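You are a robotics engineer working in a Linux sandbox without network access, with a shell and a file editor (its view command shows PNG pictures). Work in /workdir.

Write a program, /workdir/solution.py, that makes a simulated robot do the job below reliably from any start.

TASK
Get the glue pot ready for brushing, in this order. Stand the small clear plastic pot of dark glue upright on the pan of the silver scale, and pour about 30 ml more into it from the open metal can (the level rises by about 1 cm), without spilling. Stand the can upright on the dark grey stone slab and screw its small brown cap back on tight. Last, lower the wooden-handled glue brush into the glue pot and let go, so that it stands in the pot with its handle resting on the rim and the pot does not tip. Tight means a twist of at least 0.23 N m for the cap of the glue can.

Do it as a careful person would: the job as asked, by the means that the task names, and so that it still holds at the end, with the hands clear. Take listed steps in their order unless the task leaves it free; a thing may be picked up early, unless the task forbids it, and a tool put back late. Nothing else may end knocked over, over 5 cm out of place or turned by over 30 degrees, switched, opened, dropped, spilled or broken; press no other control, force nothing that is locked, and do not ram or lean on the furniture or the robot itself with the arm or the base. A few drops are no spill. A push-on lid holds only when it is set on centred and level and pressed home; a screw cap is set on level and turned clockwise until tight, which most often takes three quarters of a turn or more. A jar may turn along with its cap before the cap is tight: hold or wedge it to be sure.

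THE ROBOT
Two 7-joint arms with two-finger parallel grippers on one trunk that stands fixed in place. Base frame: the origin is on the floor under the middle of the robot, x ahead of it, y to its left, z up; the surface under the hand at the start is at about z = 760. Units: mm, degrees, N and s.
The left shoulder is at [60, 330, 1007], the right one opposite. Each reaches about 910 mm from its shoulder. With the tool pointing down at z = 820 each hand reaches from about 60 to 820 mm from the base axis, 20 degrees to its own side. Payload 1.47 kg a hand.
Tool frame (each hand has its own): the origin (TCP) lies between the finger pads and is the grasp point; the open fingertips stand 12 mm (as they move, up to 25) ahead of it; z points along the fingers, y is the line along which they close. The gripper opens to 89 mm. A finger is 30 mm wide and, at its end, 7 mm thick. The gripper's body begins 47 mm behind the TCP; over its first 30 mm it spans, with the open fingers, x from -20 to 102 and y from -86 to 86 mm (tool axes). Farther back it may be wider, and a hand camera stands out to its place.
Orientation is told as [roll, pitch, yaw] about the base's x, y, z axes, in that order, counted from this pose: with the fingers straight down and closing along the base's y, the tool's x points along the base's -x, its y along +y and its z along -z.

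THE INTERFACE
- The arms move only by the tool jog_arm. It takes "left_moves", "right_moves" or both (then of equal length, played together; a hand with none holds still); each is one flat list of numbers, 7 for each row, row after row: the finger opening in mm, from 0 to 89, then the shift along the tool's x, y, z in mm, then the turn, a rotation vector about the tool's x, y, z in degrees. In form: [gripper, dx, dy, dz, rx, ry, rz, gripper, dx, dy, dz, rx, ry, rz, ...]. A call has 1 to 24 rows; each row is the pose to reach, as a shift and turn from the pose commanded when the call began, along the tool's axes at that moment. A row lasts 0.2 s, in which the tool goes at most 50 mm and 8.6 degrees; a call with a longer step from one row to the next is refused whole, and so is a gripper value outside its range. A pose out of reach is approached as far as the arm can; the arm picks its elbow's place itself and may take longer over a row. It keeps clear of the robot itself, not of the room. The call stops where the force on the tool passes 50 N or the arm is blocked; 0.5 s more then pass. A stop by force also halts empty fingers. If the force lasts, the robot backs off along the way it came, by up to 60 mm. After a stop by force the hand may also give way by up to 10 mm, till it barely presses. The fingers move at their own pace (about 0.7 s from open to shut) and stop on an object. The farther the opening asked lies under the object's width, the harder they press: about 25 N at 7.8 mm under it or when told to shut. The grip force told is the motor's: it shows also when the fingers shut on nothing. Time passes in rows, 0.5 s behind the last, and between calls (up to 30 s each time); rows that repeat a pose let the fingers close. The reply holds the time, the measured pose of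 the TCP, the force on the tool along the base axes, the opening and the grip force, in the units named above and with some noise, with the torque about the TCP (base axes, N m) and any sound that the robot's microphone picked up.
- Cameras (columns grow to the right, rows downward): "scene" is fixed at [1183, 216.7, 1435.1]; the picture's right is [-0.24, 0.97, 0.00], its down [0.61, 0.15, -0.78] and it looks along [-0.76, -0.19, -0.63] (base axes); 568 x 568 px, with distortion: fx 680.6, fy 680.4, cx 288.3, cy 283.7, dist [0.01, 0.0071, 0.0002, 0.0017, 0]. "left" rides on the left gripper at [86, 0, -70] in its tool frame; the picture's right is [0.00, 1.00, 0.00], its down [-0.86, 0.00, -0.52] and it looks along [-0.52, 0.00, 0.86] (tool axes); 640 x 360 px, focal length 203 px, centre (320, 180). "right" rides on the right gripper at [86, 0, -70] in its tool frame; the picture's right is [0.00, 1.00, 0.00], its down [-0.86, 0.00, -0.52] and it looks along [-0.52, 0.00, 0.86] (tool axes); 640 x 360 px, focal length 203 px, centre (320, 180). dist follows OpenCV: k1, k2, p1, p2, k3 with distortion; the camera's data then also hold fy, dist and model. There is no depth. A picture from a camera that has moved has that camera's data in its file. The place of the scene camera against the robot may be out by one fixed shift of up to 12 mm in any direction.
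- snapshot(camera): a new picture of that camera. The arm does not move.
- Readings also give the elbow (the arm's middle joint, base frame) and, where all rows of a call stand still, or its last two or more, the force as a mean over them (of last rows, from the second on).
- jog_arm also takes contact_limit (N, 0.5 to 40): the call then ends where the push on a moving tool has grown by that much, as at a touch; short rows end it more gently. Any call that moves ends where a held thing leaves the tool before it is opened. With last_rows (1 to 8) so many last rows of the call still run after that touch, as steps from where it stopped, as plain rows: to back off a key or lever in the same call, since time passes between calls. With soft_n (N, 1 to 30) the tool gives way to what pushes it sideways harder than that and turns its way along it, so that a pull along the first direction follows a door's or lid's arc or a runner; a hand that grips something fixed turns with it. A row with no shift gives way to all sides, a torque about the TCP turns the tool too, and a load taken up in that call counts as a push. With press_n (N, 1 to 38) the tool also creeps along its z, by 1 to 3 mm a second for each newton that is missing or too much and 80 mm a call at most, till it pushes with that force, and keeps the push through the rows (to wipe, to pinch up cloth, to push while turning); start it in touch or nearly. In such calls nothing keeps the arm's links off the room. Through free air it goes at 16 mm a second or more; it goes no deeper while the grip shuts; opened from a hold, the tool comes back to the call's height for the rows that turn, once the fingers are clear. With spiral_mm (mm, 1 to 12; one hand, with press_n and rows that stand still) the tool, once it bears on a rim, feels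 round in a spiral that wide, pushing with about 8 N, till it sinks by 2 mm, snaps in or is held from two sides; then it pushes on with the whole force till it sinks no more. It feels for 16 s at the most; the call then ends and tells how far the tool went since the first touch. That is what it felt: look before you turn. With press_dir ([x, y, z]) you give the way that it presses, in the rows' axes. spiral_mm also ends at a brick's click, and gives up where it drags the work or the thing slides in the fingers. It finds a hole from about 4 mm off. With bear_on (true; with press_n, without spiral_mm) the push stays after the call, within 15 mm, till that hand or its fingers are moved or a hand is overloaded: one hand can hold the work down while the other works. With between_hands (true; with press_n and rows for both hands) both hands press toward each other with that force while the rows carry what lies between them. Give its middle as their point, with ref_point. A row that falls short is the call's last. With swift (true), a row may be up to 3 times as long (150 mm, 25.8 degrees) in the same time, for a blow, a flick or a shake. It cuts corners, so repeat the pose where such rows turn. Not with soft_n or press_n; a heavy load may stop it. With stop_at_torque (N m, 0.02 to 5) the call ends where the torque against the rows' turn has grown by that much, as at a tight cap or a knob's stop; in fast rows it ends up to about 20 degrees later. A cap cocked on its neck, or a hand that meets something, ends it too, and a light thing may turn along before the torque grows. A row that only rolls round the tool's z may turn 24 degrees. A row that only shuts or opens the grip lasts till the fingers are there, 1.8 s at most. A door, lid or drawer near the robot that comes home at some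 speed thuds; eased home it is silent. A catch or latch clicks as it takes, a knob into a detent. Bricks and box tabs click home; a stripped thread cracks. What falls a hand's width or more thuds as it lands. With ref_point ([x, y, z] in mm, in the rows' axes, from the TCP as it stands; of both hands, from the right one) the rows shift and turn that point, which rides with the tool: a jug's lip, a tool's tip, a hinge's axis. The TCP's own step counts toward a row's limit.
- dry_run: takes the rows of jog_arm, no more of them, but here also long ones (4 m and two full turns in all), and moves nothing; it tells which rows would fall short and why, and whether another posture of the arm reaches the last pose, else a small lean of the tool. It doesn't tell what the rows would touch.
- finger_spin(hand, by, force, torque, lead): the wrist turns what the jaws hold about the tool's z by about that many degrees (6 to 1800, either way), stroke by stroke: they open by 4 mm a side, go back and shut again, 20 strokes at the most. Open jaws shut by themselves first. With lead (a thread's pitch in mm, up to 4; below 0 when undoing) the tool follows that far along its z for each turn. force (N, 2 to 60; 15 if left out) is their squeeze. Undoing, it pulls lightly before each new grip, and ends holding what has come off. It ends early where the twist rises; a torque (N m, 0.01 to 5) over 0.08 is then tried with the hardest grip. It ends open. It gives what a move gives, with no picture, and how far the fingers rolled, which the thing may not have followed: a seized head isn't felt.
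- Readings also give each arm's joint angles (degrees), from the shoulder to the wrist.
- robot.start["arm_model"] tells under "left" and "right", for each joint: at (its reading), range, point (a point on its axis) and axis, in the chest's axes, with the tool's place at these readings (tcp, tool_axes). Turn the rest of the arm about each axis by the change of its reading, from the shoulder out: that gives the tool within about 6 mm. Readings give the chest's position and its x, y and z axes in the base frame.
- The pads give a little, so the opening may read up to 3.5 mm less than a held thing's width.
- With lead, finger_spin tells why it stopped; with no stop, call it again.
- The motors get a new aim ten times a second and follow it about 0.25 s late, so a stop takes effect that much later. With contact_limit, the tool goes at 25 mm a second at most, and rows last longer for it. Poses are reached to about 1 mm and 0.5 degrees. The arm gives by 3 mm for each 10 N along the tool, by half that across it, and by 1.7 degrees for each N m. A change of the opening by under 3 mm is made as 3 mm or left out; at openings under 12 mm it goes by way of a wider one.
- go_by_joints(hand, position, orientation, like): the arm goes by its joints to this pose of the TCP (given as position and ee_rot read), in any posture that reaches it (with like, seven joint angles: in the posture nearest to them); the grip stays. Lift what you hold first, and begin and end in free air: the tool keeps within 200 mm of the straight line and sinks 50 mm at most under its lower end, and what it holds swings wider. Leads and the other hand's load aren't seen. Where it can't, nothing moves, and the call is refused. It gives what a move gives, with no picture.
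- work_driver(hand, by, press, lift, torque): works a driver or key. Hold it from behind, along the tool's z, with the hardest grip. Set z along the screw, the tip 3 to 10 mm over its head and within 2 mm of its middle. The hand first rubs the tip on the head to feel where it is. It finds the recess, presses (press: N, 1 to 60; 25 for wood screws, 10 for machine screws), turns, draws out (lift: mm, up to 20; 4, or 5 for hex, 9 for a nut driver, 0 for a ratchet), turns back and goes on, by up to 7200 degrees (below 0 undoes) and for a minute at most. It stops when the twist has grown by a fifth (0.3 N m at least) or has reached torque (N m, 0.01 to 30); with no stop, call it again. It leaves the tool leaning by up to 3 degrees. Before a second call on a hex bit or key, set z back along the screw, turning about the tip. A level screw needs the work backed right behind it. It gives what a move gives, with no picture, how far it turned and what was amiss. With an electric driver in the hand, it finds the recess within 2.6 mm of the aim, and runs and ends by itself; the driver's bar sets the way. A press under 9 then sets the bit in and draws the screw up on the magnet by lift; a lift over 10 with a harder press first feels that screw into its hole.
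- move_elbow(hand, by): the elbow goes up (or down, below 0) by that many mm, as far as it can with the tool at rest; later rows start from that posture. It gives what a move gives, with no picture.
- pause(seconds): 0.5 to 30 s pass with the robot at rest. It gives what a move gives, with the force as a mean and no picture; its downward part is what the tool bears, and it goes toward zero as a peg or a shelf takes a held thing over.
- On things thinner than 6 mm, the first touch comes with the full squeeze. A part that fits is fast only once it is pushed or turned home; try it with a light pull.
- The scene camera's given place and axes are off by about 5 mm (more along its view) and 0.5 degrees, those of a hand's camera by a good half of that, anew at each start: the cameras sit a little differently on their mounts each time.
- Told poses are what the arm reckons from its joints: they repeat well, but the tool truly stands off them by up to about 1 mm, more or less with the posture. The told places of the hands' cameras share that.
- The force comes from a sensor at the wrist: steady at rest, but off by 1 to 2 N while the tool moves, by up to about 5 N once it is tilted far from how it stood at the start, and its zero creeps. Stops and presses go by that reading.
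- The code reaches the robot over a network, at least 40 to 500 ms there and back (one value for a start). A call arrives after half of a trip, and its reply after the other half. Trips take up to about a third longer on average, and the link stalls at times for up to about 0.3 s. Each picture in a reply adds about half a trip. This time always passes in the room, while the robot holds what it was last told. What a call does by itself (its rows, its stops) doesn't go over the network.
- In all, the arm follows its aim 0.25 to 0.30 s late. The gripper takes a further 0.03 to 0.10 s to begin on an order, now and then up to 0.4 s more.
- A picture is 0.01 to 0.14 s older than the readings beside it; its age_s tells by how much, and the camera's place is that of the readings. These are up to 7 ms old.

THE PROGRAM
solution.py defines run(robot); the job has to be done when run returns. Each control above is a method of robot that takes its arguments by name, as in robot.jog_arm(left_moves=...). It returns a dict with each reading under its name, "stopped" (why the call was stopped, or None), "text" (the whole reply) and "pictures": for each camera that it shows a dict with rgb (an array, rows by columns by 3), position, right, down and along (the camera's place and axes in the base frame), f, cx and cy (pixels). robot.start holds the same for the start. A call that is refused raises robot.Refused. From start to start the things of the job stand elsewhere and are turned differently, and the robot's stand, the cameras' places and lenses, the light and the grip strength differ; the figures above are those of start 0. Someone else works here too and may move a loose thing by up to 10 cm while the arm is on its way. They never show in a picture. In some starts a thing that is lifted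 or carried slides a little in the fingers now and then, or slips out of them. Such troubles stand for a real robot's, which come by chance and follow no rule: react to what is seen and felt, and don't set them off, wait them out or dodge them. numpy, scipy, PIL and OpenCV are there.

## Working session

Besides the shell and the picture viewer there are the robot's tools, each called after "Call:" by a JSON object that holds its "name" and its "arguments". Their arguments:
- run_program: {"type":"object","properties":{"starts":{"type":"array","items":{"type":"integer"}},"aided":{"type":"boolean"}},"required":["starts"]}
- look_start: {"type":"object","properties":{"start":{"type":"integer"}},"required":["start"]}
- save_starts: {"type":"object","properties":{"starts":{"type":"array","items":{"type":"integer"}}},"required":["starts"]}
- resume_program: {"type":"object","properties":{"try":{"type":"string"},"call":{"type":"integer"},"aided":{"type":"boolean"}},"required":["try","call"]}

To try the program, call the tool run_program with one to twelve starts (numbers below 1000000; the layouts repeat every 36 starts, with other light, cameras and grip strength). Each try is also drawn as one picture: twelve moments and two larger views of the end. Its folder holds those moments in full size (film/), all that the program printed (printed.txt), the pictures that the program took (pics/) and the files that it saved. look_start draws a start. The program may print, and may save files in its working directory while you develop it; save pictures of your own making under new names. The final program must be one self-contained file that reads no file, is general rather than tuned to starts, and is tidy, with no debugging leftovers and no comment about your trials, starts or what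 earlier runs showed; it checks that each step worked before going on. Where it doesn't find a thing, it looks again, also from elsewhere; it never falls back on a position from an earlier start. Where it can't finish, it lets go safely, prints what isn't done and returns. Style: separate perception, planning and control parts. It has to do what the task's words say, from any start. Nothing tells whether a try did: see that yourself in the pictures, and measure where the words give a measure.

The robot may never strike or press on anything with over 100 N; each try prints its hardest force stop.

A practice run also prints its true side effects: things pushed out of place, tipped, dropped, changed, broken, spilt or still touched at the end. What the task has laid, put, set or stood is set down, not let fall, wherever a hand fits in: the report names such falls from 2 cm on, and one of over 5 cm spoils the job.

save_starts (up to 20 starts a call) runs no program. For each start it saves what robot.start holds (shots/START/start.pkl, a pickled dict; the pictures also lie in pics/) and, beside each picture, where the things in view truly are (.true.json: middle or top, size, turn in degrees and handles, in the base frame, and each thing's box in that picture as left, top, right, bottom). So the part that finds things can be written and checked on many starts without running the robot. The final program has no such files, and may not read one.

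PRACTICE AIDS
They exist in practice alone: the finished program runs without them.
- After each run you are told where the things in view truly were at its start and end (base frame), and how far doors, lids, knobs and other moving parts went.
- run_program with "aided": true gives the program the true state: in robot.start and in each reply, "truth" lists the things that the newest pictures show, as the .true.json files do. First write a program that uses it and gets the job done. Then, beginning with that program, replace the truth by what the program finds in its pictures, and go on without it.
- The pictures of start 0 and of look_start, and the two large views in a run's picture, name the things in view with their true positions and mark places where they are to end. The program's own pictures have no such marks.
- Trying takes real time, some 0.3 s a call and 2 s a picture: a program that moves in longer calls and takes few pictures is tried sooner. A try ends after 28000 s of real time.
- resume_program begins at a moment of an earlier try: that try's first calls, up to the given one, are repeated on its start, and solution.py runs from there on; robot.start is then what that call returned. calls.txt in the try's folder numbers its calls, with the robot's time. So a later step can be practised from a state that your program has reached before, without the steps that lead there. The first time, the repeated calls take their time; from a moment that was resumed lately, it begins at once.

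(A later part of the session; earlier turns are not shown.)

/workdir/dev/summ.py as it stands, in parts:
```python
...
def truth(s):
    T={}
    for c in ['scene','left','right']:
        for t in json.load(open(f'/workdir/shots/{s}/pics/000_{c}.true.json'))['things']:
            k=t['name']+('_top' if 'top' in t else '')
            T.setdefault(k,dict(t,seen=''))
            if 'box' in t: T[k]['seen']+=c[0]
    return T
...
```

```bash
cd /workdir && cat dev/plan0.py dev/search2.py dev/summ.py
```

```text
from base import *
def skew(a): return np.array([[0,-a[2],a[1]],[a[2],0,-a[0]],[-a[1],a[0],0]])
def hand_spheres(gap):
    g=gap/2; knee=52+34*gap/89; kz=-45-25*(gap/89)**2
    S=[(0,y,-72,27) for y in(-27,0,27)]+[(0,y,-105,33) for y in(-20,20)]+[(0,0,-140,46),(0,0,-185,45),(0,0,-247,45),(-42,0,-102,23),(93,0,-87,21),(60,0,-110,12)]
    S+=[(0,s*(knee-10),kz,13) for s in(-1,1)]+[(0,s*(g+9),-25,16) for s in(-1,1)]
    return np.array(S,float)
class Arm:
    def __init__(s,m,chest):
        s.q0=np.array(m['at']); s.lo,s.hi=np.array(m['range']).T; s.P=np.array(m['point'])+chest; s.A=np.array(m['axis']); s.A/=np.linalg.norm(s.A,axis=1)[:,None]
        s.tcp=np.array(m['tcp'])+chest; s.R=Rot.from_matrix(np.array(m['tool_axes']).T).as_matrix(); s.K=[skew(a) for a in s.A]; s.K2=[k@k for k in s.K]
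    def fk(s,q):
        n=len(q); a=np.radians(q-s.q0); sn,cs=np.sin(a),1-np.cos(a)
        R=np.broadcast_to(np.eye(3),(n,3,3)); t=np.zeros((n,3)); P=np.empty((n,7,3)); A=np.empty((n,7,3))
        for i in range(7):
            P[:,i]=R@s.P[i]+t; A[:,i]=R@s.A[i]
            R=R@(np.eye(3)+sn[:,i,None,None]*s.K[i]+cs[:,i,None,None]*s.K2[i]); t=P[:,i]-R@s.P[i]
        return R@s.tcp+t,R@s.R,P,A
    def ik(s,p,R,q,it):
        for k in range(it+1):
            pp,RR,P,A=s.fk(q); E=R@RR.transpose(0,2,1)
            e=np.concatenate([p-pp,200*Rot.from_matrix(E,).as_rotvec()],1) if it>6 else np.concatenate([p-pp,100*np.stack([E[:,2,1]-E[:,1,2],E[:,0,2]-E[:,2,0],E[:,1,0]-E[:,0,1]],1)],1)
            if k==it: break
            J=np.concatenate([np.cross(A,pp[:,None]-P),200*A],2)
            dq=np.degrees((J@np.linalg.solve(J.transpose(0,2,1)@J+100*np.eye(6),e[...,None]))[...,0])
            dq*=np.minimum(1,25/(np.abs(dq).max(1,keepdims=True)+1e-9))
            q=np.clip(q+dq,s.lo,s.hi)
        return q,np.linalg.norm(e,axis=1)
    def spheres(s,q,gap):
        p,R,P,A=s.fk(q); H=hand_spheres(gap); C=[p[:,None]+(R@H[:,:3].T).transpose(0,2,1)]
        el,w=P[:,3],P[:,4]; L=[w+35*A[:,5],w-35*A[:,5],el+35*A[:,3],el-35*A[:,3]]; r=[48,48,60,60]
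        top=w+A[:,4]*np.sum((el-w)*A[:,4],1,keepdims=True)
        for f in(.25,.5,.75): L.append(w+(top-w)*f); r.append(52)
        L.append((P[:,0]+el)/2); r.append(65)
        return np.concatenate(C+[np.stack(L,1)],1),np.r_[H[:,3],r]
def clear(C,r,obst):
    d=C[...,2]-760
    for o in obst:
        xy=C[...,:2]-o['c'][:2]
        if 'r' in o: h=np.linalg.norm(xy,axis=-1)-o['r']
        else:
            l=np.abs(xy@rv(UP,o['yaw'])[:2,:2])-o['half']; h=np.linalg.norm(np.maximum(l,0),axis=-1)+np.minimum(l.max(-1),0)
        v=C[...,2]-o['top']; d=np.minimum(d,np.hypot(np.maximum(h,0),np.maximum(v,0))+np.minimum(np.maximum(h,v),0))
    return (d-r).min(-1)
def sweep(arm,q,way,obst,gap):
    "way: list of (p(N,3),R(N,3,3)); returns final q, min clearance, min margin, max err"
    cl=np.full(len(q),1e3); mg=cl.copy(); er=np.zeros(len(q))
    for p,R in way:
        p0,Ra,_,_=arm.fk(q); p=np.broadcast_to(p,p0.shape); w=Rot.from_matrix(Ra.transpose(0,2,1)@R).as_rotvec()
        n=int(np.ceil(max(np.percentile(np.linalg.norm(p-p0,axis=1),90)/60,np.percentile(np.linalg.norm(w,axis=1),90)/.25,1)))
        for i in range(1,n+1):
            q,e=arm.ik(p0+(p-p0)*i/n,Ra@Rot.from_rotvec(w*i/n).as_matrix(),q,3)
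            er=np.maximum(er,e); mg=np.minimum(mg,np.minimum(q-arm.lo,arm.hi-q).min(1)); C,r=arm.spheres(q,gap); k=r>=45; cl=np.minimum(cl,clear(C[:,k],r[k],obst))
    return q,cl,mg,er
from plan0 import *
from summ import truth
import itertools,time,sys
np.set_printoptions(precision=0,suppress=True,linewidth=170)
rng=np.random.default_rng(0)
def pourpose(pot,paz,t,h=80,tilt=75):
    a=np.array([hv(x) for x in paz]); dirn=np.stack([a[:,1],-a[:,0],a[:,2]],1); Rp=np.array([tool(x,tilt) for x in paz])
    Q=Rot.from_rotvec(-a*np.radians(-t)).as_matrix(); lip=pot+UP*(62+np.interp(t,[0,30,45,60,75,90,110],[150,125,92,70,55,36,30]))-np.interp(t,[0,30,45],[90,35,10])*dirn
    return lip-(Q@(UP*(166-h)+dirn*16+4*a)[...,None])[...,0],Q@Rp
def search(arm,can,pan,slab,syaw,N=600,tilt=75,h=80):
    pot=pan+[-20,-20,0]
    obst=[dict(c=pot,r=34,top=840),dict(c=pan-[18,0,0],yaw=0,half=[110,85],top=778),dict(c=slab,yaw=syaw,half=[100,100],top=790)]
    az0=np.degrees(np.arctan2(can[1]-330,can[0]-60)); spot=slab+[-40,-20,1]; az1=np.degrees(np.arctan2(spot[1]-330,spot[0]-60))
    gaz=az0+rng.uniform(-25,35,N); paz=rng.uniform(-35,30,N); saz=az1+rng.uniform(-20,35,N)
    TT=lambda a: np.array([tool(x,tilt) for x in a]); HV=lambda a: np.array([hv(x) for x in a])
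    q=rng.uniform([-70,20,50,130,-150,30,40],[10,100,110,155,-100,80,130],(N,7))
    g=can+UP*h; Rg=TT(gaz); Rs=TT(saz)
    q,e=arm.ik(g-80*HV(gaz)+90*UP,Rg,q,25); q0=q
    way=[(g-80*HV(gaz),Rg),(g,Rg),(g+50*UP,Rg)]+[pourpose(pot,paz,t) for t in(0,45,90,110,45,0)]+[(spot+UP*(h+70),Rs),(spot+UP*h,Rs)]
    q,cl,mg,er=sweep(arm,q,way,obst,86)
    sc=np.minimum(cl,3*mg)-1000*(np.maximum(e,er)>3)
    i=np.argmax(sc); return dict(n=(sc>20).sum(),cl=cl[i],mg=mg[i],gaz=gaz[i],paz=paz[i],saz=saz[i],az0=az0,az1=az1,q0=q0[i],q=q[i],spot=spot)
if __name__=='__main__':
 for s in [0,1,9,10,12,13,14,15,18,19,23,24]:
  d=L(f'/workdir/shots/{s}/start.pkl'); T=truth(s)
  arm=Arm(d['arm_model']['left'],np.array(d['chest position']))
  can=np.array(T['refill can of glue']['centre']); can[2]=760
  r=search(arm,can,np.array(T['glue scale pan_top']['top']),np.array(T['granite slab_top']['top']),T['granite slab_top']['yaw'])
  print(s,r['n'],'cl %.0f mg %.0f gaz %.0f paz %.0f saz %.0f'%(r['cl'],r['mg'],r['gaz']-r['az0'],r['paz'],r['saz']-r['az1']),r['q0'],r['q'],'elbow',arm.fk(r['q0'][None])[2][0,3])
import json,pickle,sys,glob,numpy as np
def truth(s):
    T={}
    for c in ['scene','left','right']:
        for t in json.load(open(f'/workdir/shots/{s}/pics/000_{c}.true.json'))['things']:
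            k=t['name']+('_top' if 'top' in t else '')
            T.setdefault(k,dict(t,seen=''))
            if 'box' in t: T[k]['seen']+=c[0]
    return T
if __name__=='__main__':
  for s in range(36):
    T=truth(s); d=pickle.load(open(f'/workdir/shots/{s}/start.pkl','rb'))
    o=f'{s:2d} '
    for k,n in [('glue pot','pot'),('glue scale pan_top','pan'),('refill can of glue','can'),('granite slab','slab'),('glue brush','br'),('cap of the glue can','cap'),('lid of the glue pot','lid')]:
        t=T.get(k)
        if t is None: o+=f'{n} NONE '; continue
        c=t.get('centre',t.get('top'))
        o+=f"{n} {c[0]:4.0f},{c[1]:4.0f},{c[2]:3.0f} y{t['yaw']:4.0f} {t['seen']:3s}| "
    print(o)
  for s in range(36):
    T=truth(s); d=pickle.load(open(f'/workdir/shots/{s}/start.pkl','rb'))
    print(s,d['left_position'],d['left_ee_rot'],d['right_position'],d['right_ee_rot'],d['chest position'],d['pictures']['scene']['position'],d['pictures']['scene']['f'],d['pictures']['scene']['rgb'].shape,d['pictures']['left']['f'],d['pictures']['right']['f'])
  sz={}
  for s in range(36):
    for k,t in truth(s).items(): sz.setdefault(k,set()).add((tuple(t.get('size',())),tuple(t.get('foot_top_z',()))))
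  for k,v in sz.items(): print(k,v)
```

View /workdir/start0/pics/000_scene.png

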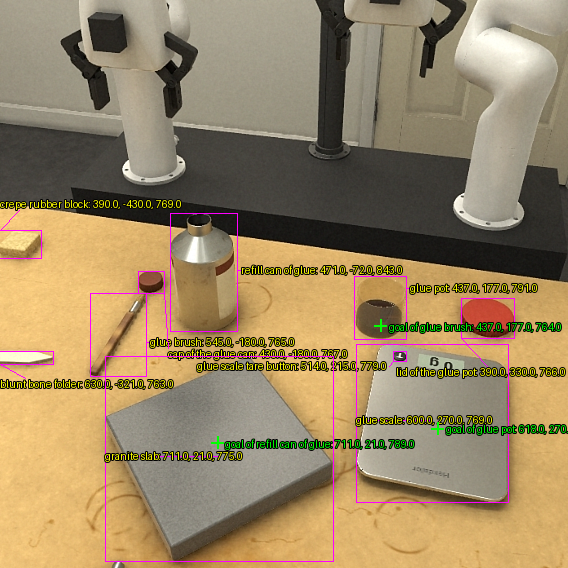

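```bash
cd /workdir/dev && python3 summ.py | cut -c1-260 | head -80
```

```text
 0 pot  437, 177,791 y-174 slr| pan  618, 270,778 y -90    | can  471, -72,843 y -92 slr| slab  711,  21,775 y  45 slr| br  545,-180,765 y  90 slr| cap  430,-180,767 y  90 slr| lid  390, 330,766 y  90 slr| 
 1 pot  477, 114,791 y 164 slr| pan  668, 220,778 y -90    | can  559, -71,843 y 103 slr| slab NONE br  595,-230,765 y  90 slr| cap  480,-230,767 y  90 slr| lid  440, 280,766 y  90 slr| 
 2 pot  414, 140,791 y  -2 slr| pan  618, 220,778 y -90    | can  513, -82,843 y -48 slr| slab NONE br  545,-230,765 y  90 slr| cap  430,-230,767 y  90 slr| lid  390, 280,766 y  90 slr| 
 3 pot  466, 172,791 y   8 slr| pan  668, 220,778 y -90    | can  507, -25,843 y   9 slr| slab NONE br  595,-230,765 y  90 slr| cap  480,-230,767 y  90 slr| lid  440, 280,766 y  90 slr| 
 4 pot  464, 141,791 y-121 slr| pan  668, 270,778 y -90    | can  501, -90,843 y 121 slr| slab NONE br  595,-180,765 y  90 slr| cap  480,-180,767 y  90 slr| lid  440, 330,766 y  90 slr| 
 5 pot  484, 170,791 y -89 slr| pan  668, 220,778 y -90    | can  520, -49,843 y-180 slr| slab NONE br  595,-230,765 y  90 slr| cap  480,-230,767 y  90 slr| lid  440, 280,766 y  90 slr| 
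 6 pot  406,  62,791 y -87 slr| pan  618, 220,778 y -90    | can  520,-117,843 y  -5 slr| slab NONE br  545,-230,765 y  90 slr| cap  430,-230,767 y  90 slr| lid  390, 280,766 y  90 slr| 
 7 pot  461,  87,791 y -13 slr| pan  668, 220,778 y -90    | can  497, -50,843 y  41 slr| slab NONE br  595,-230,765 y  90 slr| cap  480,-230,767 y  90 slr| lid  440, 280,766 y  90 slr| 
 8 pot  467, 115,791 y-174 slr| pan  668, 220,778 y -90    | can  546, -26,843 y  92 slr| slab NONE br  595,-230,765 y  90 slr| cap  480,-230,767 y  90 slr| lid  440, 280,766 y  90 slr| 
 9 pot  472,  63,791 y-109 slr| pan  668, 170,778 y -90    | can  516,-193,843 y -91 slr| slab NONE br  595,-280,765 y  90 slr| cap  480,-280,767 y  90 slr| lid  440, 230,766 y  90 slr| 
10 pot  586, 106,791 y -46 slr| pan  718, 270,778 y -90    | can  607,-117,843 y   2 slr| slab NONE br  645,-180,765 y  90 slr| cap  530,-180,767 y  90 slr| lid  490, 330,766 y  90 slr| 
11 pot  581,  47,791 y 160 slr| pan  718, 270,778 y -90    | can  600, -85,843 y-173 slr| slab NONE br  645,-180,765 y  90 slr| cap  530,-180,767 y  90 slr| lid  490, 330,766 y  90 slr| 
12 pot  443,  23,791 y -98 slr| pan  568, 220,778 y -90    | can  474,-116,843 y 173 slr| slab NONE br  495,-230,765 y  90 slr| cap  380,-230,767 y  90 slr| lid  340, 280,766 y  90 slr| 
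13 pot  410,  35,791 y   7 slr| pan  618, 170,778 y -90    | can  512, -67,843 y   8 slr| slab NONE br  545,-280,765 y  90 slr| cap  430,-280,767 y  90 slr| lid  390, 230,766 y  90 slr| 
14 pot  531, 227,791 y 146 slr| pan  718, 270,778 y -90    | can  587,  33,843 y -89 slr| slab NONE br  645,-180,765 y  90 slr| cap  530,-180,767 y  90 slr| lid  490, 330,766 y  90 slr| 
15 pot  476, 154,791 y-149 slr| pan  668, 220,778 y -90    | can  503,  -1,843 y 135 slr| slab  697,-103,775 y   0 slr| br  595,-230,765 y  90 slr| cap  480,-230,767 y  90 slr| lid  440, 280,766 y  90 slr| 
16 pot  478, 122,791 y 107 slr| pan  668, 170,778 y -90    | can  520,-150,843 y  90 slr| slab NONE br  595,-280,765 y  90 slr| cap  480,-280,767 y  90 slr| lid  440, 230,766 y  90 slr| 
17 pot  411, 168,791 y 120 slr| pan  618, 220,778 y -90    | can  488, -36,843 y -78 slr| slab NONE br  545,-230,765 y  90 slr| cap  430,-230,767 y  90 slr| lid  390, 280,766 y  90 slr| 
18 pot  455, 119,791 y  14 slr| pan  618, 270,778 y -90    | can  475,   2,843 y-178 slr| slab  651,  39,775 y-100 slr| br  545,-180,765 y  90 slr| cap  430,-180,767 y  90 slr| lid  390, 330,766 y  90 slr| 
19 pot  482,  17,791 y  71 slr| pan  668, 220,778 y -90    | can  569,-112,843 y -36 slr| slab NONE br  595,-230,765 y  90 slr| cap  480,-230,767 y  90 slr| lid  440, 280,766 y  90 slr| 
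20 pot  498, -16,791 y  41 slr| pan  668, 170,778 y -90    | can  520,-150,843 y  90 slr| slab NONE br  595,-280,765 y  90 slr| cap  480,-280,767 y  90 lr | lid  440, 230,766 y  90 slr| 
21 pot  551,  78,791 y  95 slr| pan  668, 220,778 y -90    | can  570, -95,843 y -80 slr| slab NONE br  595,-230,765 y  90 slr| cap  480,-230,767 y  90 slr| lid  440, 280,766 y  90 slr| 
22 pot  423,  56,791 y 146 slr| pan  618, 220,778 y -90    | can  496, -71,843 y-105 slr| slab NONE br  545,-230,765 y  90 slr| cap  430,-230,767 y  90 slr| lid  390, 280,766 y  90 slr| 
23 pot  480,  68,791 y  59 slr| pan  668, 170,778 y -90    | can  505, -59,843 y  18 slr| slab NONE br  595,-280,765 y  90 slr| cap  480,-280,767 y  90 slr| lid  440, 230,766 y  90 slr| 
24 pot  359, 122,791 y 135 slr| pan  568, 220,778 y -90    | can  500, -33,843 y 162 slr| slab NONE br  495,-230,765 y  90 slr| cap  380,-230,767 y  90 slr| lid  340, 280,766 y  90 slr| 
25 pot  456,  55,791 y-141 slr| pan  668, 220,778 y -90    | can  557,-104,843 y-138 slr| slab NONE br  595,-230,765 y  90 slr| cap  480,-230,767 y  90 slr| lid  440, 280,766 y  90 slr| 
26 pot  545,  48,791 y-177 slr| pan  718, 220,778 y -90    | can  570,-100,843 y  90 slr| slab NONE br  645,-230,765 y  90 slr| cap  530,-230,767 y  90 slr| lid  490, 280,766 y  90 slr| 
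27 pot  517,   7,791 y -91 slr| pan  718, 170,778 y -90    | can  576,-117,843 y  75 slr| slab NONE br  645,-280,765 y  90 slr| cap  530,-280,767 y  90 slr| lid  490, 230,766 y  90 slr| 
28 pot  499,  31,791 y  53 slr| pan  668, 220,778 y -90    | can  539, -99,843 y-155 slr| slab NONE br  595,-230,765 y  90 slr| cap  480,-230,767 y  90 slr| lid  440, 280,766 y  90 slr| 
29 pot  470,  15,791 y-152 slr| pan  668, 220,778 y -90    | can  571,-113,843 y  77 slr| slab NONE br  595,-230,765 y  90 slr| cap  480,-230,767 y  90 slr| lid  440, 280,766 y  90 slr| 
30 pot  413, 148,791 y  67 slr| pan  618, 220,778 y -90    | can  488, -45,843 y -88 slr| slab  712, -19,775 y-136 slr| br  545,-230,765 y  90 slr| cap  430,-230,767 y  90 slr| lid  390, 280,766 y  90 slr| 
31 pot  406, 147,791 y-117 slr| pan  618, 220,778 y -90    | can  484, -26,843 y  90 slr| slab NONE br  545,-230,765 y  90 slr| cap  430,-230,767 y  90 slr| lid  390, 280,766 y  90 slr| 
32 pot  566,  81,791 y  85 slr| pan  718, 220,778 y -90    | can  589, -49,843 y 145 slr| slab NONE br  645,-230,765 y  90 slr| cap  530,-230,767 y  90 slr| lid  490, 280,766 y  90 slr| 
33 pot  464, 116,791 y  60 slr| pan  668, 170,778 y -90    | can  498, -84,843 y  16 slr| slab NONE br  595,-280,765 y  90 slr| cap  480,-280,767 y  90 slr| lid  440, 230,766 y  90 slr| 
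34 pot  517,  35,791 y 170 slr| pan  718, 220,778 y -90    | can  559, -88,843 y 158 slr| slab NONE br  645,-230,765 y  90 slr| cap  530,-230,767 y  90 slr| lid  490, 280,766 y  90 slr| 
35 pot  414, 160,791 y  17 slr| pan  618, 270,778 y -90    | can  467, -22,843 y  66 slr| slab NONE br  545,-180,765 y  90 slr| cap  430,-180,767 y  90 slr| lid  390, 330,766 y  90 slr| 
0 [364.1, 144.2, 1122.2] [0.0, 0.0, -0.1] [436.3, -156.0, 1070.0] [-0.1, 0.1, 0.0] [-0.2, -0.1, 1007.0] [1183.   216.7 1435.1] 680.6 (568, 568, 3) 203.1 203.1
1 [363.2, 145.8, 1100.0] [0.2, 0.1, 0.0] [400.5, -231.8, 1065.7] [0.0, -0.1, 0.1] [0.1, 0.1, 1007.0] [ 723.8 -510.3 1600. ] 644.0 (568, 568, 3) 203.1 203.1
2 [374.6, 115.3, 1119.8] [0.0, 0.0, 0.1] [368.7, -131.8, 1075.6] [0.0, 0.0, 0.1] [0.2, -0.1, 1007.3] [1081.1  426.7 1400.8] 618.5 (568, 568, 3) 203.1 203.1
3 [352.4, 171.8, 1098.2] [0.1, 0.0, 0.0] [376.8, -106.6, 1148.6] [0.0, 0.0, 0.0] [0.0, 0.0, 1006.8] [ 789.2 -447.3 1630.8] 583.2 (568, 568, 3) 203.1 203.1
4 [356.1, 164.5, 1133.6] [0.0, -0.1, 0.1] [417.8, -199.2, 1090.8] [0.1, -0.1, 0.0] [0.2, 0.2, 1006.7] [1081.5  552.6 1905.7] 766.5 (568, 568, 3) 203.1 203.1
5 [348.7, 178.1, 1114.0] [0.0, 0.0, 0.0] [372.1, -121.8, 1129.5] [0.0, -0.3, 0.2] [-0.1, 0.1, 1006.9] [1026.9 -308.2 1494.7] 543.5 (568, 568, 3) 203.1 203.1
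6 [376.5, 107.8, 1131.5] [-0.2, 0.1, 0.1] [356.4, -162.0, 1165.5] [0.0, 0.1, 0.0] [-0.2, 0.0, 1007.0] [ 436.4  633.7 1559.3] 606.9 (568, 568, 3) 203.1 203.1
7 [377.0, 106.7, 1156.7] [0.0, 0.0, 0.1] [368.1, -132.8, 1161.4] [0.0, 0.0, 0.2] [-0.1, 0.0, 1007.1] [ 893.2  577.3 1507.6] 598.2 (568, 568, 3) 203.1 203.1
8 [351.2, 172.6, 1094.1] [0.0, 0.0, 0.0] [358.1, -158.4, 1094.6] [0.0, 0.0, 0.1] [-0.1, 0.1, 1006.9] [ 287.4  672.8 1422.1] 659.0 (568, 568, 3) 203.1 203.1
9 [387.4, 58.1, 1087.0] [0.0, 0.0, 0.1] [386.2, -254.5, 1079.0] [0.0, 0.0, 0.1] [-0.0, -0.1, 1006.9] [1268.1  -15.4 1369.1] 655.7 (568, 568, 3) 203.1 203.1
10 [365.1, 141.2, 1095.1] [0.0, -0.1, 0.0] [351.9, -170.1, 1121.9] [0.1, 0.1, 0.1] [-0.0, 0.1, 1006.9] [ 741.6 -604.5 1444.7] 532.1 (568, 568, 3) 203.1 203.1
11 [355.7, 163.6, 1095.3] [0.0, 0.0, -0.1] [338.4, -196.8, 1157.2] [0.0, 0.0, 0.0] [0.1, -0.0, 1007.1] [1308.6  -47.3 1509.3] 582.2 (568, 568, 3) 203.1 203.1
12 [368.4, 133.3, 1102.5] [0.0, 0.0, 0.3] [394.0, -242.3, 1103.5] [0.0, 0.0, 0.1] [0.1, 0.1, 1007.0] [1188.     1.9 1533.6] 516.5 (568, 568, 3) 203.1 203.1
13 [379.5, 96.3, 1124.6] [0.0, 0.0, 0.0] [417.5, -200.2, 1079.1] [0.2, 0.1, -0.2] [0.0, 0.0, 1007.1] [1178.  -231.7 1513.6] 513.6 (568, 568, 3) 203.1 203.1
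14 [355.5, 165.4, 1130.9] [0.0, 0.0, 0.1] [376.4, -109.1, 1129.9] [0.0, -0.1, 0.1] [-0.1, -0.1, 1007.0] [ 733.8  627.6 1543.1] 554.8 (568, 568, 3) 203.1 203.1
15 [405.4, 224.0, 1082.1] [0.0, -0.1, 0.1] [423.5, -186.5, 1078.8] [0.0, 0.0, 0.1] [0.0, 0.0, 1007.1] [1094.8   93.2 1522.2] 678.4 (568, 568, 3) 203.1 203.1
16 [373.2, 118.7, 1096.6] [0.0, 0.0, 0.0] [334.5, -204.0, 1148.4] [0.0, 0.1, 0.0] [0.0, 0.1, 1007.0] [ 766.9  411.7 1578.8] 565.2 (568, 568, 3) 203.1 203.1
17 [408.9, 216.6, 1089.1] [0.0, 0.0, -0.1] [366.5, -138.0, 1094.4] [-0.1, 0.1, 0.0] [0.0, -0.0, 1007.0] [ 682.1  537.9 1591.4] 563.8 (568, 568, 3) 203.1 203.1
18 [359.1, 156.3, 1139.3] [0.0, 0.0, 0.1] [446.2, -206.1, 1058.8] [-0.1, 0.0, 0.2] [-0.0, -0.1, 1007.0] [ 387.2  662.5 1449.1] 674.0 (568, 568, 3) 203.1 203.1
19 [375.8, 109.0, 1106.7] [0.0, 0.0, 0.0] [411.6, -210.7, 1088.3] [0.1, 0.0, 0.0] [-0.2, 0.1, 1007.0] [1196.5 -163.5 1554.9] 510.2 (568, 568, 3) 203.1 203.1
20 [373.7, 117.1, 1154.7] [-0.1, 0.0, 0.1] [403.3, -226.8, 1104.7] [0.0, 0.0, 0.1] [-0.0, 0.2, 1006.9] [ 730.7  494.  1530.2] 605.9 (568, 568, 3) 203.1 203.1
21 [437.9, 150.5, 1060.3] [0.0, 0.0, 0.1] [425.8, -179.8, 1075.0] [-0.2, 0.0, 0.0] [0.1, -0.1, 1006.8] [1212.3 -154.4 1431.4] 580.9 (568, 568, 3) 203.1 203.1
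22 [356.1, 163.5, 1158.2] [-0.2, -0.2, 0.1] [363.7, -145.4, 1129.9] [0.0, 0.0, 0.1] [-0.2, -0.0, 1007.1] [1148.   175.1 1459. ] 658.6 (568, 568, 3) 203.1 203.1
23 [443.7, 131.9, 1062.1] [0.0, 0.0, 0.0] [411.2, -213.0, 1061.4] [-0.3, -0.2, 0.1] [0.1, 0.2, 1007.0] [1018.6 -176.5 1631. ] 522.8 (568, 568, 3) 203.1 203.1
24 [344.3, 187.3, 1153.2] [0.0, -0.1, 0.0] [373.6, -119.1, 1165.4] [-0.2, 0.1, 0.0] [0.0, 0.0, 1007.1] [1145.6 -656.5 1773. ] 766.5 (568, 568, 3) 203.1 203.1
25 [364.9, 144.2, 1152.6] [0.0, 0.0, 0.1] [351.1, -172.4, 1129.6] [0.0, 0.0, 0.1] [0.0, -0.1, 1007.2] [ 944.9 -410.7 1501.1] 552.8 (568, 568, 3) 203.1 203.1
26 [373.8, 115.4, 1164.9] [-0.1, -0.1, 0.0] [346.6, -181.0, 1165.5] [0.0, 0.0, 0.1] [0.2, 0.0, 1006.9] [ 972.1  363.4 1582.7] 562.9 (568, 568, 3) 203.1 203.1
27 [377.3, 105.5, 1117.9] [0.0, -0.1, -0.1] [352.4, -170.7, 1141.3] [0.0, 0.0, 0.0] [0.0, -0.0, 1007.0] [1277.7 -489.1 1801.7] 763.4 (568, 568, 3) 203.1 203.1
28 [432.8, 163.9, 1069.6] [0.0, 0.0, 0.0] [355.8, -164.0, 1102.8] [0.0, 0.0, 0.0] [-0.1, 0.1, 1007.0] [ 731.8 -595.3 1476.9] 637.6 (568, 568, 3) 203.1 203.1
29 [369.2, 130.6, 1150.8] [0.0, 0.0, 0.0] [353.7, -168.0, 1116.4] [0.0, 0.0, 0.0] [-0.0, -0.0, 1007.0] [ 590.8  634.  1557. ] 617.0 (568, 568, 3) 203.1 203.1
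30 [367.9, 135.9, 1077.8] [0.0, -0.1, 0.1] [447.3, -201.8, 1083.5] [0.1, 0.0, 0.0] [0.0, 0.1, 1007.0] [ 752.7  471.8 1623.1] 548.5 (568, 568, 3) 203.1 203.1
31 [352.0, 171.0, 1137.5] [0.1, 0.0, 0.0] [372.6, -120.6, 1069.1] [0.0, 0.0, 0.0] [0.3, 0.2, 1006.9] [ 775.7  509.6 1604.4] 552.8 (568, 568, 3) 203.1 203.1
32 [368.2, 133.2, 1154.8] [-0.1, 0.1, 0.1] [367.5, -136.4, 1159.1] [0.0, 0.0, 0.0] [0.0, 0.1, 1007.0] [1164.7  491.5 1873.8] 766.5 (568, 568, 3) 203.1 203.1
33 [370.1, 127.4, 1078.7] [0.0, 0.0, 0.0] [338.3, -196.8, 1161.5] [0.0, 0.0, 0.0] [-0.0, -0.1, 1006.9] [1134.5  569.  1799. ] 766.5 (568, 568, 3) 203.1 203.1
34 [375.0, 111.2, 1138.2] [0.0, 0.0, 0.0] [413.0, -208.3, 1074.7] [-0.1, 0.0, 0.1] [0.1, -0.0, 1007.0] [1208.4 -348.3 1858. ] 765.4 (568, 568, 3) 203.1 203.1
35 [344.8, 185.8, 1123.5] [0.0, 0.0, 0.0] [370.0, -128.3, 1133.0] [0.0, 0.0, 0.0] [-0.0, -0.2, 1007.0] [ 840.5  395.6 1592.6] 618.1 (568, 568, 3) 203.1 203.1
glue pot {((68.0, 68.0, 62.0), (760.0, 822.0))}
glue scale pan_top {((146.0, 140.0), ())}
refill can of glue {((86.0, 86.0, 166.0), (760.0, 926.0))}
granite slab_top {((180.0, 180.0), ())}
glue brush {((12.0, 11.0, 170.0), (759.0, 771.0))}
glue pot_top {((47.0, 47.0), ())}
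cap of the glue can {((37.0, 37.0, 15.0), (760.0, 775.0))}
glue scale tare button {((), ())}
```

```bash
cd /workdir && cat runs/007_start0/printed.txt | cut -c1-230 | head -70; ls runs/007_start0 runs/007_start1
```

```text
right at [ 381. -329. 1080.] err [1. 1. 0.] 0.2 q [58.6, -43.7, -38.4, 125.0, -25.5, 91.8, -152.0] F [0.0, 0.1, 0.0] T [-0.03, -0.01, 0.0] gap 88.8 0.1 None t 2.6
left at [437. 178. 899.] err [-0.  1. -1.] 0.2 q [42.9, -7.2, -20.6, 136.2, -3.3, 50.8, -155.5] F [0.0, -0.2, -0.1] T [0.03, 0.0, 0.0] gap 88.8 0.1 None t 4.6
left at [437. 177. 880.] err [0. 0. 0.] 0.1 q [42.9, -5.2, -20.6, 137.7, -2.5, 47.2, -156.0] F [0.2, 0.1, 0.2] T [-0.03, 0.02, 0.01] gap 88.8 0.2 None t 6.0
left at [437. 177. 800.] err [-0.  0.  0.] 0.2 q [42.1, 5.9, -19.8, 141.8, 3.6, 32.7, -160.8] F [0.2, 0.1, 0.1] T [-0.02, 0.02, 0.0] gap 88.8 0.0 None t 7.6
left at [437. 177. 800.] err [ 0.  0. -0.] 0.2 q [42.1, 6.0, -19.7, 141.8, 3.9, 32.6, -161.0] F [0.3, -0.2, 0.0] T [-0.07, 0.02, -0.01] gap 67.7 24.2 None t 9.4
left at [437. 178. 835.] err [0. 1. 0.] 0.1 q [41.9, 0.5, -19.9, 140.6, 0.3, 38.9, -158.4] F [0.0, -0.1, -1.2] T [0.01, 0.0, -0.01] gap 67.7 24.8 None t 10.9
left at [598. 250. 834.] err [-0.  0. -0.] 0.2 q [17.8, 23.4, -10.2, 109.4, 5.5, 47.7, -175.5] F [0.0, 0.0, -1.0] T [-0.01, 0.0, 0.0] gap 67.7 25.4 None t 13.7
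left at [598. 250. 818.] err [-0. -0.  6.] 0.1 q [17.5, 25.0, -9.8, 110.1, 5.9, 45.3, -175.7] F [0.0, 0.4, 0.2] T [-0.07, 0.0, 0.0] gap 67.7 24.6 stopped in row 8 (left hand): the force on the tool changed by as much as was asked;
left at [598. 250. 818.] err [0. 0. 0.] 0.1 q [17.4, 25.1, -9.7, 110.1, 5.9, 45.3, -175.7] F [-0.2, 0.1, 0.1] T [-0.03, -0.02, 0.0] gap 88.8 0.0 None t 18.8
left at [577. 250. 919.] err [-1. -0. -1.] 0.2 q [17.7, 12.9, -9.6, 109.2, 2.6, 58.1, -173.2] F [-0.2, 0.1, -0.1] T [-0.02, -0.04, -0.01] gap 88.8 0.1 None t 20.2
left at [ 450.  150. 1050.] err [ 0.  0. -0.] 0.1 q [26.0, -9.8, -1.1, 113.9, -0.2, 75.7, -155.1] F [0.0, 0.2, 0.0] T [-0.03, -0.01, 0.0] gap 88.8 0.0 None t 22.6
{'n': np.int64(12), 'cl': np.float64(70.23471073290227), 'mg': np.float64(23.87167165761585), 'gaz': np.float64(-17.57501994458069), 'paz': np.float64(21.778971022847593), 'saz': np.float64(-5.497103330400325), 'az0': np.float64(-
left joints [-40.2, 48.2, 115.8, 148.2, -122.5, 85.2, 112.7] [ -40.   48.  116.  148. -123.   85.  113.] [ 0. -0. -0.] None 29.7
left at [391. -46. 930.] err [ 0.  0. -0.] 0.3 q [-25.9, 41.4, 93.2, 150.9, -132.6, 86.3, 130.0] F [1.6, -0.7, 0.2] T [0.02, 0.12, 0.0] gap 88.8 0.1 None t 31.5
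left at [401. -50. 855.] err [ 0. -0.  0.] 0.3 q [-10.2, 45.4, 72.6, 148.2, -142.0, 90.9, 137.5] F [1.7, -0.8, 0.5] T [0.02, 0.16, 0.01] gap 88.8 0.1 None t 33.1
left at [434. -60. 840.] err [0. 0. 0.] 0.4 q [-8.1, 47.8, 66.7, 142.7, -146.5, 87.5, 136.5] F [1.5, -1.1, -0.2] T [0.0, 0.05, 0.07] gap 88.8 0.2 None t 35.0
left at [467. -71. 840.] err [-1. -0. -0.] 0.2 q [-7.7, 49.1, 64.1, 137.2, -148.8, 83.0, 134.5] F [-0.5, -0.8, 1.2] T [0.02, 0.07, 0.08] gap 88.8 0.0 None t 37.6
{'name': 'refill can of glue', 'centre': [472.0, -72.0, 843.0], 'size': [86.0, 86.0, 166.0], 'yaw': -92.0, 'tilt': 0, 'foot_top_z': [760.0, 926.0]}
[0.07, -0.87, 0.33]
left at [467. -71. 840.] err [-0.  0.  0.] 0.2 q [-7.7, 49.0, 64.1, 137.2, -148.9, 83.2, 134.6] F [1.0, -1.0, 0.7] T [-0.01, 0.05, 0.12] gap 84.4 25.3 None t 41.6
left at [467. -70. 890.] err [-0.  1. -0.] 0.2 q [-14.8, 43.7, 73.1, 138.6, -143.2, 79.0, 131.1] F [1.6, -1.3, -4.1] T [0.03, 0.11, 0.09] gap 84.4 24.4 None t 43.6
[1.54, -1.13, -4.1]
{'name': 'refill can of glue', 'centre': [472.0, -72.0, 892.0], 'size': [86.0, 86.0, 166.0], 'yaw': -92.0, 'tilt': 0, 'foot_top_z': [809.0, 975.0]}
left at [468. -70. 970.] err [ 0.  0. -0.] 0.3 q [-27.6, 36.9, 89.0, 138.0, -133.4, 71.7, 124.4] F [1.6, -1.1, -4.0] T [0.03, 0.12, 0.07] gap 84.4 24.5 None t 47.5
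left at [555. 347. 944.] err [-0.  0.  0.] 0.1 q [-93.4, 45.6, 100.0, 155.9, -144.7, 72.2, 123.6] F [0.4, 0.0, -4.4] T [0.0, 0.04, 0.04] gap 83.6 22.7 None t 51.9
left at [556. 342. 898.] err [-1.  0. -0.] 0.1 q [-77.0, 37.7, 86.7, 154.0, -143.2, 78.9, 120.1] F [-0.1, -0.1, -4.8] T [-0.02, -0.04, 0.0] gap 83.6 23.5 None t 54.4
left at [561. 334. 899.] err [ 0. -0.  0.] 0.2 q [-67.5, 33.3, 82.6, 151.4, -136.7, 82.5, 109.1] F [0.4, 0.1, -4.5] T [-0.08, -0.02, 0.0] gap 83.6 23.2 None t 56.4
right at [545.  91. 886.] err [ 1.  1. -2.] 0.3 q [64.1, 43.3, -34.8, 75.1, 24.8, 69.3, -152.1] F [0.8, 0.3, 0.3] T [-0.03, 0.1, 0.0] gap 0.0 20.1 None t 59.8
left at [564. 325. 882.] err [-0.  0. -0.] 0.2 q [-52.3, 33.8, 71.5, 148.6, -133.9, 89.9, 98.5] F [0.1, 0.2, -4.8] T [-0.07, -0.06, -0.02] gap 83.6 23.6 None t 62.4
left at [560. 335. 880.] err [-0.  0. -0.] 0.3 q [-46.2, 32.3, 65.8, 148.4, -132.9, 93.6, 87.8] F [0.2, 0.1, -4.9] T [-0.06, -0.08, -0.01] gap 83.6 23.1 None t 64.6
left at [559. 339. 888.] err [0. 0. 0.] 0.2 q [-41.5, 31.6, 62.1, 148.2, -132.2, 97.8, 75.2] F [-0.1, -0.2, -4.9] T [-0.05, -0.07, -0.01] gap 83.6 22.9 None t 67.1
LOOK 0 75 68.4 75
left at [559. 339. 888.] err [ 1. -0. -0.] 0.2 q [-40.9, 31.5, 61.6, 148.0, -132.0, 97.9, 73.5] F [0.1, 0.0, -5.1] T [-0.04, -0.09, -0.01] gap 83.6 23.6 None t 69.8
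LOOK 1 77 71.1 77
corr 0.9975637406075905
left at [559. 339. 889.] err [ 1. -0. -1.] 0.2 q [-39.8, 31.6, 60.7, 148.0, -132.1, 98.8, 71.9] F [0.0, 0.0, -4.9] T [-0.04, -0.06, -0.01] gap 83.6 23.1 None t 72.8
LOOK 2 79 74.0 79
corr 0.9976903532801532
left at [559. 339. 890.] err [0. 0. 0.] 0.3 q [-38.9, 31.6, 59.9, 147.9, -132.1, 99.5, 70.5] F [-0.2, 0.1, -4.9] T [-0.04, -0.07, -0.06] gap 83.6 23.1 None t 75.5
LOOK 3 81 76.8 81
corr 0.9979944813694663
left at [559. 339. 890.] err [ 0.  0. -0.] 0.1 q [-38.4, 31.4, 59.4, 147.8, -132.0, 99.6, 68.7] F [-0.2, 0.3, -5.0] T [-0.02, -0.08, -0.06] gap 83.6 23.7 None t 78.4
LOOK 4 83 79.7 83
corr 0.9970074350722925
left at [559. 338. 890.] err [ 1. -0. -0.] 0.2 q [-37.2, 31.6, 58.5, 147.7, -132.1, 100.5, 67.2] F [-0.2, -0.1, -4.9] T [-0.03, -0.07, -0.02] gap 83.6 23.0 None t 81.4
LOOK 5 85 82.6 85
corr 0.9982355492251878
left at [559. 339. 891.] err [ 0.  0. -0.] 0.3 q [-36.5, 31.5, 57.9, 147.6, -132.0, 100.7, 65.2] F [0.0, 0.0, -5.2] T [-0.01, -0.1, 0.0] gap 83.6 23.4 None t 84.1
LOOK 6 87 85.3 87
corr 0.9982853887185769
left at [559. 338. 892.] err [ 0. -0.  0.] 0.2 q [-35.5, 31.6, 57.1, 147.5, -132.0, 101.6, 63.6] F [0.1, -0.1, -5.0] T [-0.01, -0.08, 0.01] gap 83.6 23.7 None t 86.8
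LOOK 7 89 88.0 89
corr 0.9984923190756128
left at [559. 337. 893.] err [ 0. -0.  0.] 0.2 q [-34.8, 31.5, 56.7, 147.4, -131.9, 102.0, 62.2] F [0.1, 0.1, -4.9] T [-0.01, -0.06, -0.02] gap 83.6 22.8 None t 89.5
LOOK 8 91 90.7 91
corr 0.4739594154719218
LOOK 9 91 92.8 91
LOOK 10 91 94.5 91
LOOK 11 91 96.2 91
LOOK 12 91 97.9 91
LOOK 13 91 99.6 91
LOOK 14 91 101.3 91
left at [559. 337. 894.] err [ 0.  0. -1.] 0.3 q [-34.4, 31.6, 56.3, 147.4, -132.0, 102.3, 61.5] F [-0.2, 0.0, -4.9] T [0.0, -0.07, -0.04] gap 83.6 23.5 None t 103.6
LOOK 15 92 104.8 92
LOOK 16 92 106.5 92
LOOK 17 92 108.2 92
LOOK 18 92 109.9 92
LOOK 19 92 111.5 92
LOOK 20 92 113.2 92
left at [558. 339. 890.] err [0. 0. 0.] 0.2 q [-39.7, 31.4, 60.7, 147.9, -131.7, 98.9, 71.2] F [0.0, 0.6, -4.2] T [-0.09, -0.01, -0.05] gap 83.6 22.9 None t 114.8
runs/007_start0:
calls.txt
can1.pkl
can1b.pkl
can2.pkl
can3.pkl
can4.pkl
can5.pkl
can6.pkl
film
film.png
pics
pot1.pkl
pot4.pkl
pot5.pkl
pot6.pkl
pot7.pkl
pot9.pkl
pour0.pkl
pour45.pkl
pour60.pkl
pourA.pkl
pourB.pkl
pourC.pkl
printed.txt
r30.pkl
r_0.pkl
r_1.pkl
r_10.pkl
r_11.pkl
r_12.pkl
r_13.pkl
r_14.pkl
r_15.pkl
r_16.pkl
r_17.pkl
r_18.pkl
r_19.pkl
r_2.pkl
r_20.pkl
r_21.pkl
r_22.pkl
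r_23.pkl
r_24.pkl
r_3.pkl
r_4.pkl
r_5.pkl
r_6.pkl
r_7.pkl
r_8.pkl
r_9.pkl
solution.py

runs/007_start1:
calls.txt
can1.pkl
can1b.pkl
can2.pkl
can3.pkl
can4.pkl
can5.pkl
can6.pkl
film
film.png
pics
pot1.pkl
pot4.pkl
pot5.pkl
pot6.pkl
pot7.pkl
pot9.pkl
pour0.pkl
pour45.pkl
pour60.pkl
pourA.pkl
pourB.pkl
pourC.pkl
printed.txt
r30.pkl
r_0.pkl
r_1.pkl
r_10.pkl
r_11.pkl
r_12.pkl
r_13.pkl
r_14.pkl
r_15.pkl
r_16.pkl
r_17.pkl
r_18.pkl
r_19.pkl
r_2.pkl
r_20.pkl
r_21.pkl
r_22.pkl
r_23.pkl
r_24.pkl
r_25.pkl
r_26.pkl
r_3.pkl
r_4.pkl
r_5.pkl
r_6.pkl
r_7.pkl
r_8.pkl
r_9.pkl
solution.py
```

```bash
cd /workdir && tail -22 runs/007_start0/calls.txt | cut -c1-200; cd dev; python3 -c "
from summ import *
for s in range(36):
    T=truth(s); t=T['granite slab_top']; c=np.array(t['top']); print(s,c[:2],t['yaw'],'dR %.0f dL %.0f'%(np.hypot(c[0]-60,c[1]+330),np.hypot(c[0]-60,c[1]-330)),T['glue scale pan_top']['top'][:2])
"; cat ../shots/0/pics/000_scene.true.json | python3 -c "
import json,sys
d=json.load(sys.stdin); print(d.keys())
for t in d['things']: print(t)"
```

```text
88 104.8 s pause
89 105.1 s snapshot
90 106.5 s pause
91 106.8 s snapshot
92 108.2 s pause
93 108.4 s snapshot
94 109.9 s pause
95 110.1 s snapshot
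96 111.5 s pause
97 111.8 s snapshot
98 113.2 s pause
99 113.4 s snapshot
100 114.8 s jog_arm
101 116.0 s pause
102 116.3 s snapshot
103 117.7 s pause
104 118.0 s snapshot
105 119.4 s pause
106 119.7 s snapshot
107 121.1 s pause
108 121.3 s snapshot
109 121.8 s snapshot
0 [711.  21.] 45.0 dR 740 dL 721 [618.0, 270.0]
1 [774. -73.] 158.0 dR 759 dL 820 [668.0, 220.0]
2 [714. -55.] 100.0 dR 709 dL 759 [618.0, 220.0]
3 [768. -46.] -152.0 dR 763 dL 802 [668.0, 220.0]
4 [746. -19.] 21.0 dR 753 dL 770 [668.0, 270.0]
5 [710. -22.] 156.0 dR 719 dL 739 [668.0, 220.0]
6 [711. -23.] 113.0 dR 720 dL 741 [618.0, 220.0]
7 [745. -26.] 139.0 dR 749 dL 772 [668.0, 220.0]
8 [776. -31.] -17.0 dR 776 dL 802 [668.0, 220.0]
9 [ 743. -108.] 161.0 dR 718 dL 811 [668.0, 170.0]
10 [843. -29.] -93.0 dR 839 dL 861 [718.0, 270.0]
11 [816.  19.] 112.0 dR 833 dL 817 [718.0, 270.0]
12 [848.  78.] 11.0 dR 887 dL 827 [568.0, 220.0]
13 [859.  -1.] 92.0 dR 864 dL 865 [618.0, 170.0]
14 [827.  11.] 89.0 dR 839 dL 831 [718.0, 270.0]
15 [ 697. -103.] 0.0 dR 676 dL 770 [668.0, 220.0]
16 [682. -77.] 91.0 dR 671 dL 743 [668.0, 170.0]
17 [686. -77.] 102.0 dR 675 dL 747 [618.0, 220.0]
18 [651.  39.] -100.0 dR 697 dL 659 [618.0, 270.0]
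19 [908.  77.] -9.0 dR 941 dL 885 [668.0, 220.0]
20 [715. -75.] -86.0 dR 703 dL 770 [668.0, 170.0]
21 [779.  -9.] 20.0 dR 787 dL 795 [668.0, 220.0]
22 [699. -14.] -156.0 dR 713 dL 726 [618.0, 220.0]
23 [ 769. -135.] -87.0 dR 735 dL 848 [668.0, 170.0]
24 [829. 113.] 173.0 dR 887 dL 799 [568.0, 220.0]
25 [744. -10.] -88.0 dR 755 dL 764 [668.0, 220.0]
26 [766.  14.] -3.0 dR 785 dL 773 [718.0, 220.0]
27 [ 777. -122.] 107.0 dR 747 dL 848 [718.0, 170.0]
28 [784. -78.] -90.0 dR 767 dL 831 [668.0, 220.0]
29 [777. -56.] 103.0 dR 768 dL 814 [668.0, 220.0]
30 [712. -19.] -136.0 dR 722 dL 740 [618.0, 220.0]
31 [717. -59.] 108.0 dR 711 dL 764 [618.0, 220.0]
32 [823.  -3.] 172.0 dR 830 dL 833 [718.0, 220.0]
33 [ 734. -128.] -175.0 dR 704 dL 815 [668.0, 170.0]
34 [768. -23.] -72.0 dR 772 dL 791 [718.0, 220.0]
35 [677.  34.] 97.0 dR 716 dL 684 [618.0, 270.0]
dict_keys(['time_s', 'things'])
{'name': 'glue pot', 'centre': [437.0, 177.0, 791.0], 'size': [68.0, 68.0, 62.0], 'yaw': -174.0, 'tilt': 0, 'foot_top_z': [760.0, 822.0], 'box': [354, 276, 406, 339]}
{'name': 'glue scale pan', 'top': [618.0, 270.0, 778.0], 'size': [146.0, 140.0], 'yaw': -90.0}
{'name': 'refill can of glue', 'centre': [471.0, -72.0, 843.0], 'size': [86.0, 86.0, 166.0], 'yaw': -92.0, 'tilt': 0, 'foot_top_z': [760.0, 926.0], 'box': [170, 213, 237, 331]}
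{'name': 'granite slab', 'top': [711.0, 21.0, 789.0], 'size': [180.0, 180.0], 'yaw': 45.0}
{'name': 'glue brush', 'centre': [545.0, -180.0, 765.0], 'size': [12.0, 11.0, 170.0], 'yaw': 90.0, 'tilt': 90, 'foot_top_z': [759.0, 771.0], 'box': [90, 293, 146, 376]}
{'name': 'glue pot', 'top': [437.0, 177.0, 764.0], 'size': [47.0, 47.0], 'yaw': -174.0}
{'name': 'cap of the glue can', 'centre': [430.0, -180.0, 767.0], 'size': [37.0, 37.0, 15.0], 'yaw': 90.0, 'tilt': 0, 'foot_top_z': [760.0, 775.0], 'box': [138, 271, 164, 293]}
{'name': 'glue scale tare button', 'centre': [514.0, 215.0, 779.0], 'handles': [[514.0, 215.0, 781.0]], 'moves': 'slides', 'axis': [0.0, 0.0, -1.0], 'now': -0.0, 'shut_open': [0.0, 2.0], 'box': [393, 351, 406, 361]}
{'name': 'lid of the glue pot', 'centre': [390.0, 330.0, 766.0], 'size': [74.0, 74.0, 12.0], 'yaw': 90.0, 'tilt': 0, 'foot_top_z': [760.0, 772.0], 'box': [461, 298, 514, 338]}
{'name': 'blunt bone folder', 'centre': [630.0, -321.0, 763.0], 'size': [149.0, 22.0, 7.0], 'yaw': 102.0, 'tilt': 0, 'foot_top_z': [760.0, 767.0], 'box': [-2, 351, 53, 364]}
{'name': 'crepe rubber block', 'centre': [390.0, -430.0, 769.0], 'size': [50.0, 50.0, 18.0], 'yaw': 90.0, 'tilt': 0, 'foot_top_z': [760.0, 778.0], 'box': [-2, 230, 41, 258]}
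{'name': 'granite slab', 'centre': [711.0, 21.0, 775.0], 'size': [200.0, 200.0, 30.0], 'yaw': 45.0, 'tilt': 0, 'foot_top_z': [760.0, 790.0], 'box': [105, 356, 333, 561]}
{'name': 'glue scale', 'centre': [600.0, 270.0, 769.0], 'size': [170.0, 220.0, 18.0], 'yaw': -90.0, 'tilt': 0, 'foot_top_z': [760.0, 778.0], 'box': [356, 344, 508, 502]}
{'name': 'nozzle cap of the new glue bottle', 'centre': [370.0, -550.0, 898.0], 'size': [32.0, 31.0, 67.0], 'yaw': 90.0, 'tilt': 0, 'foot_top_z': [864.0, 931.0]}
```

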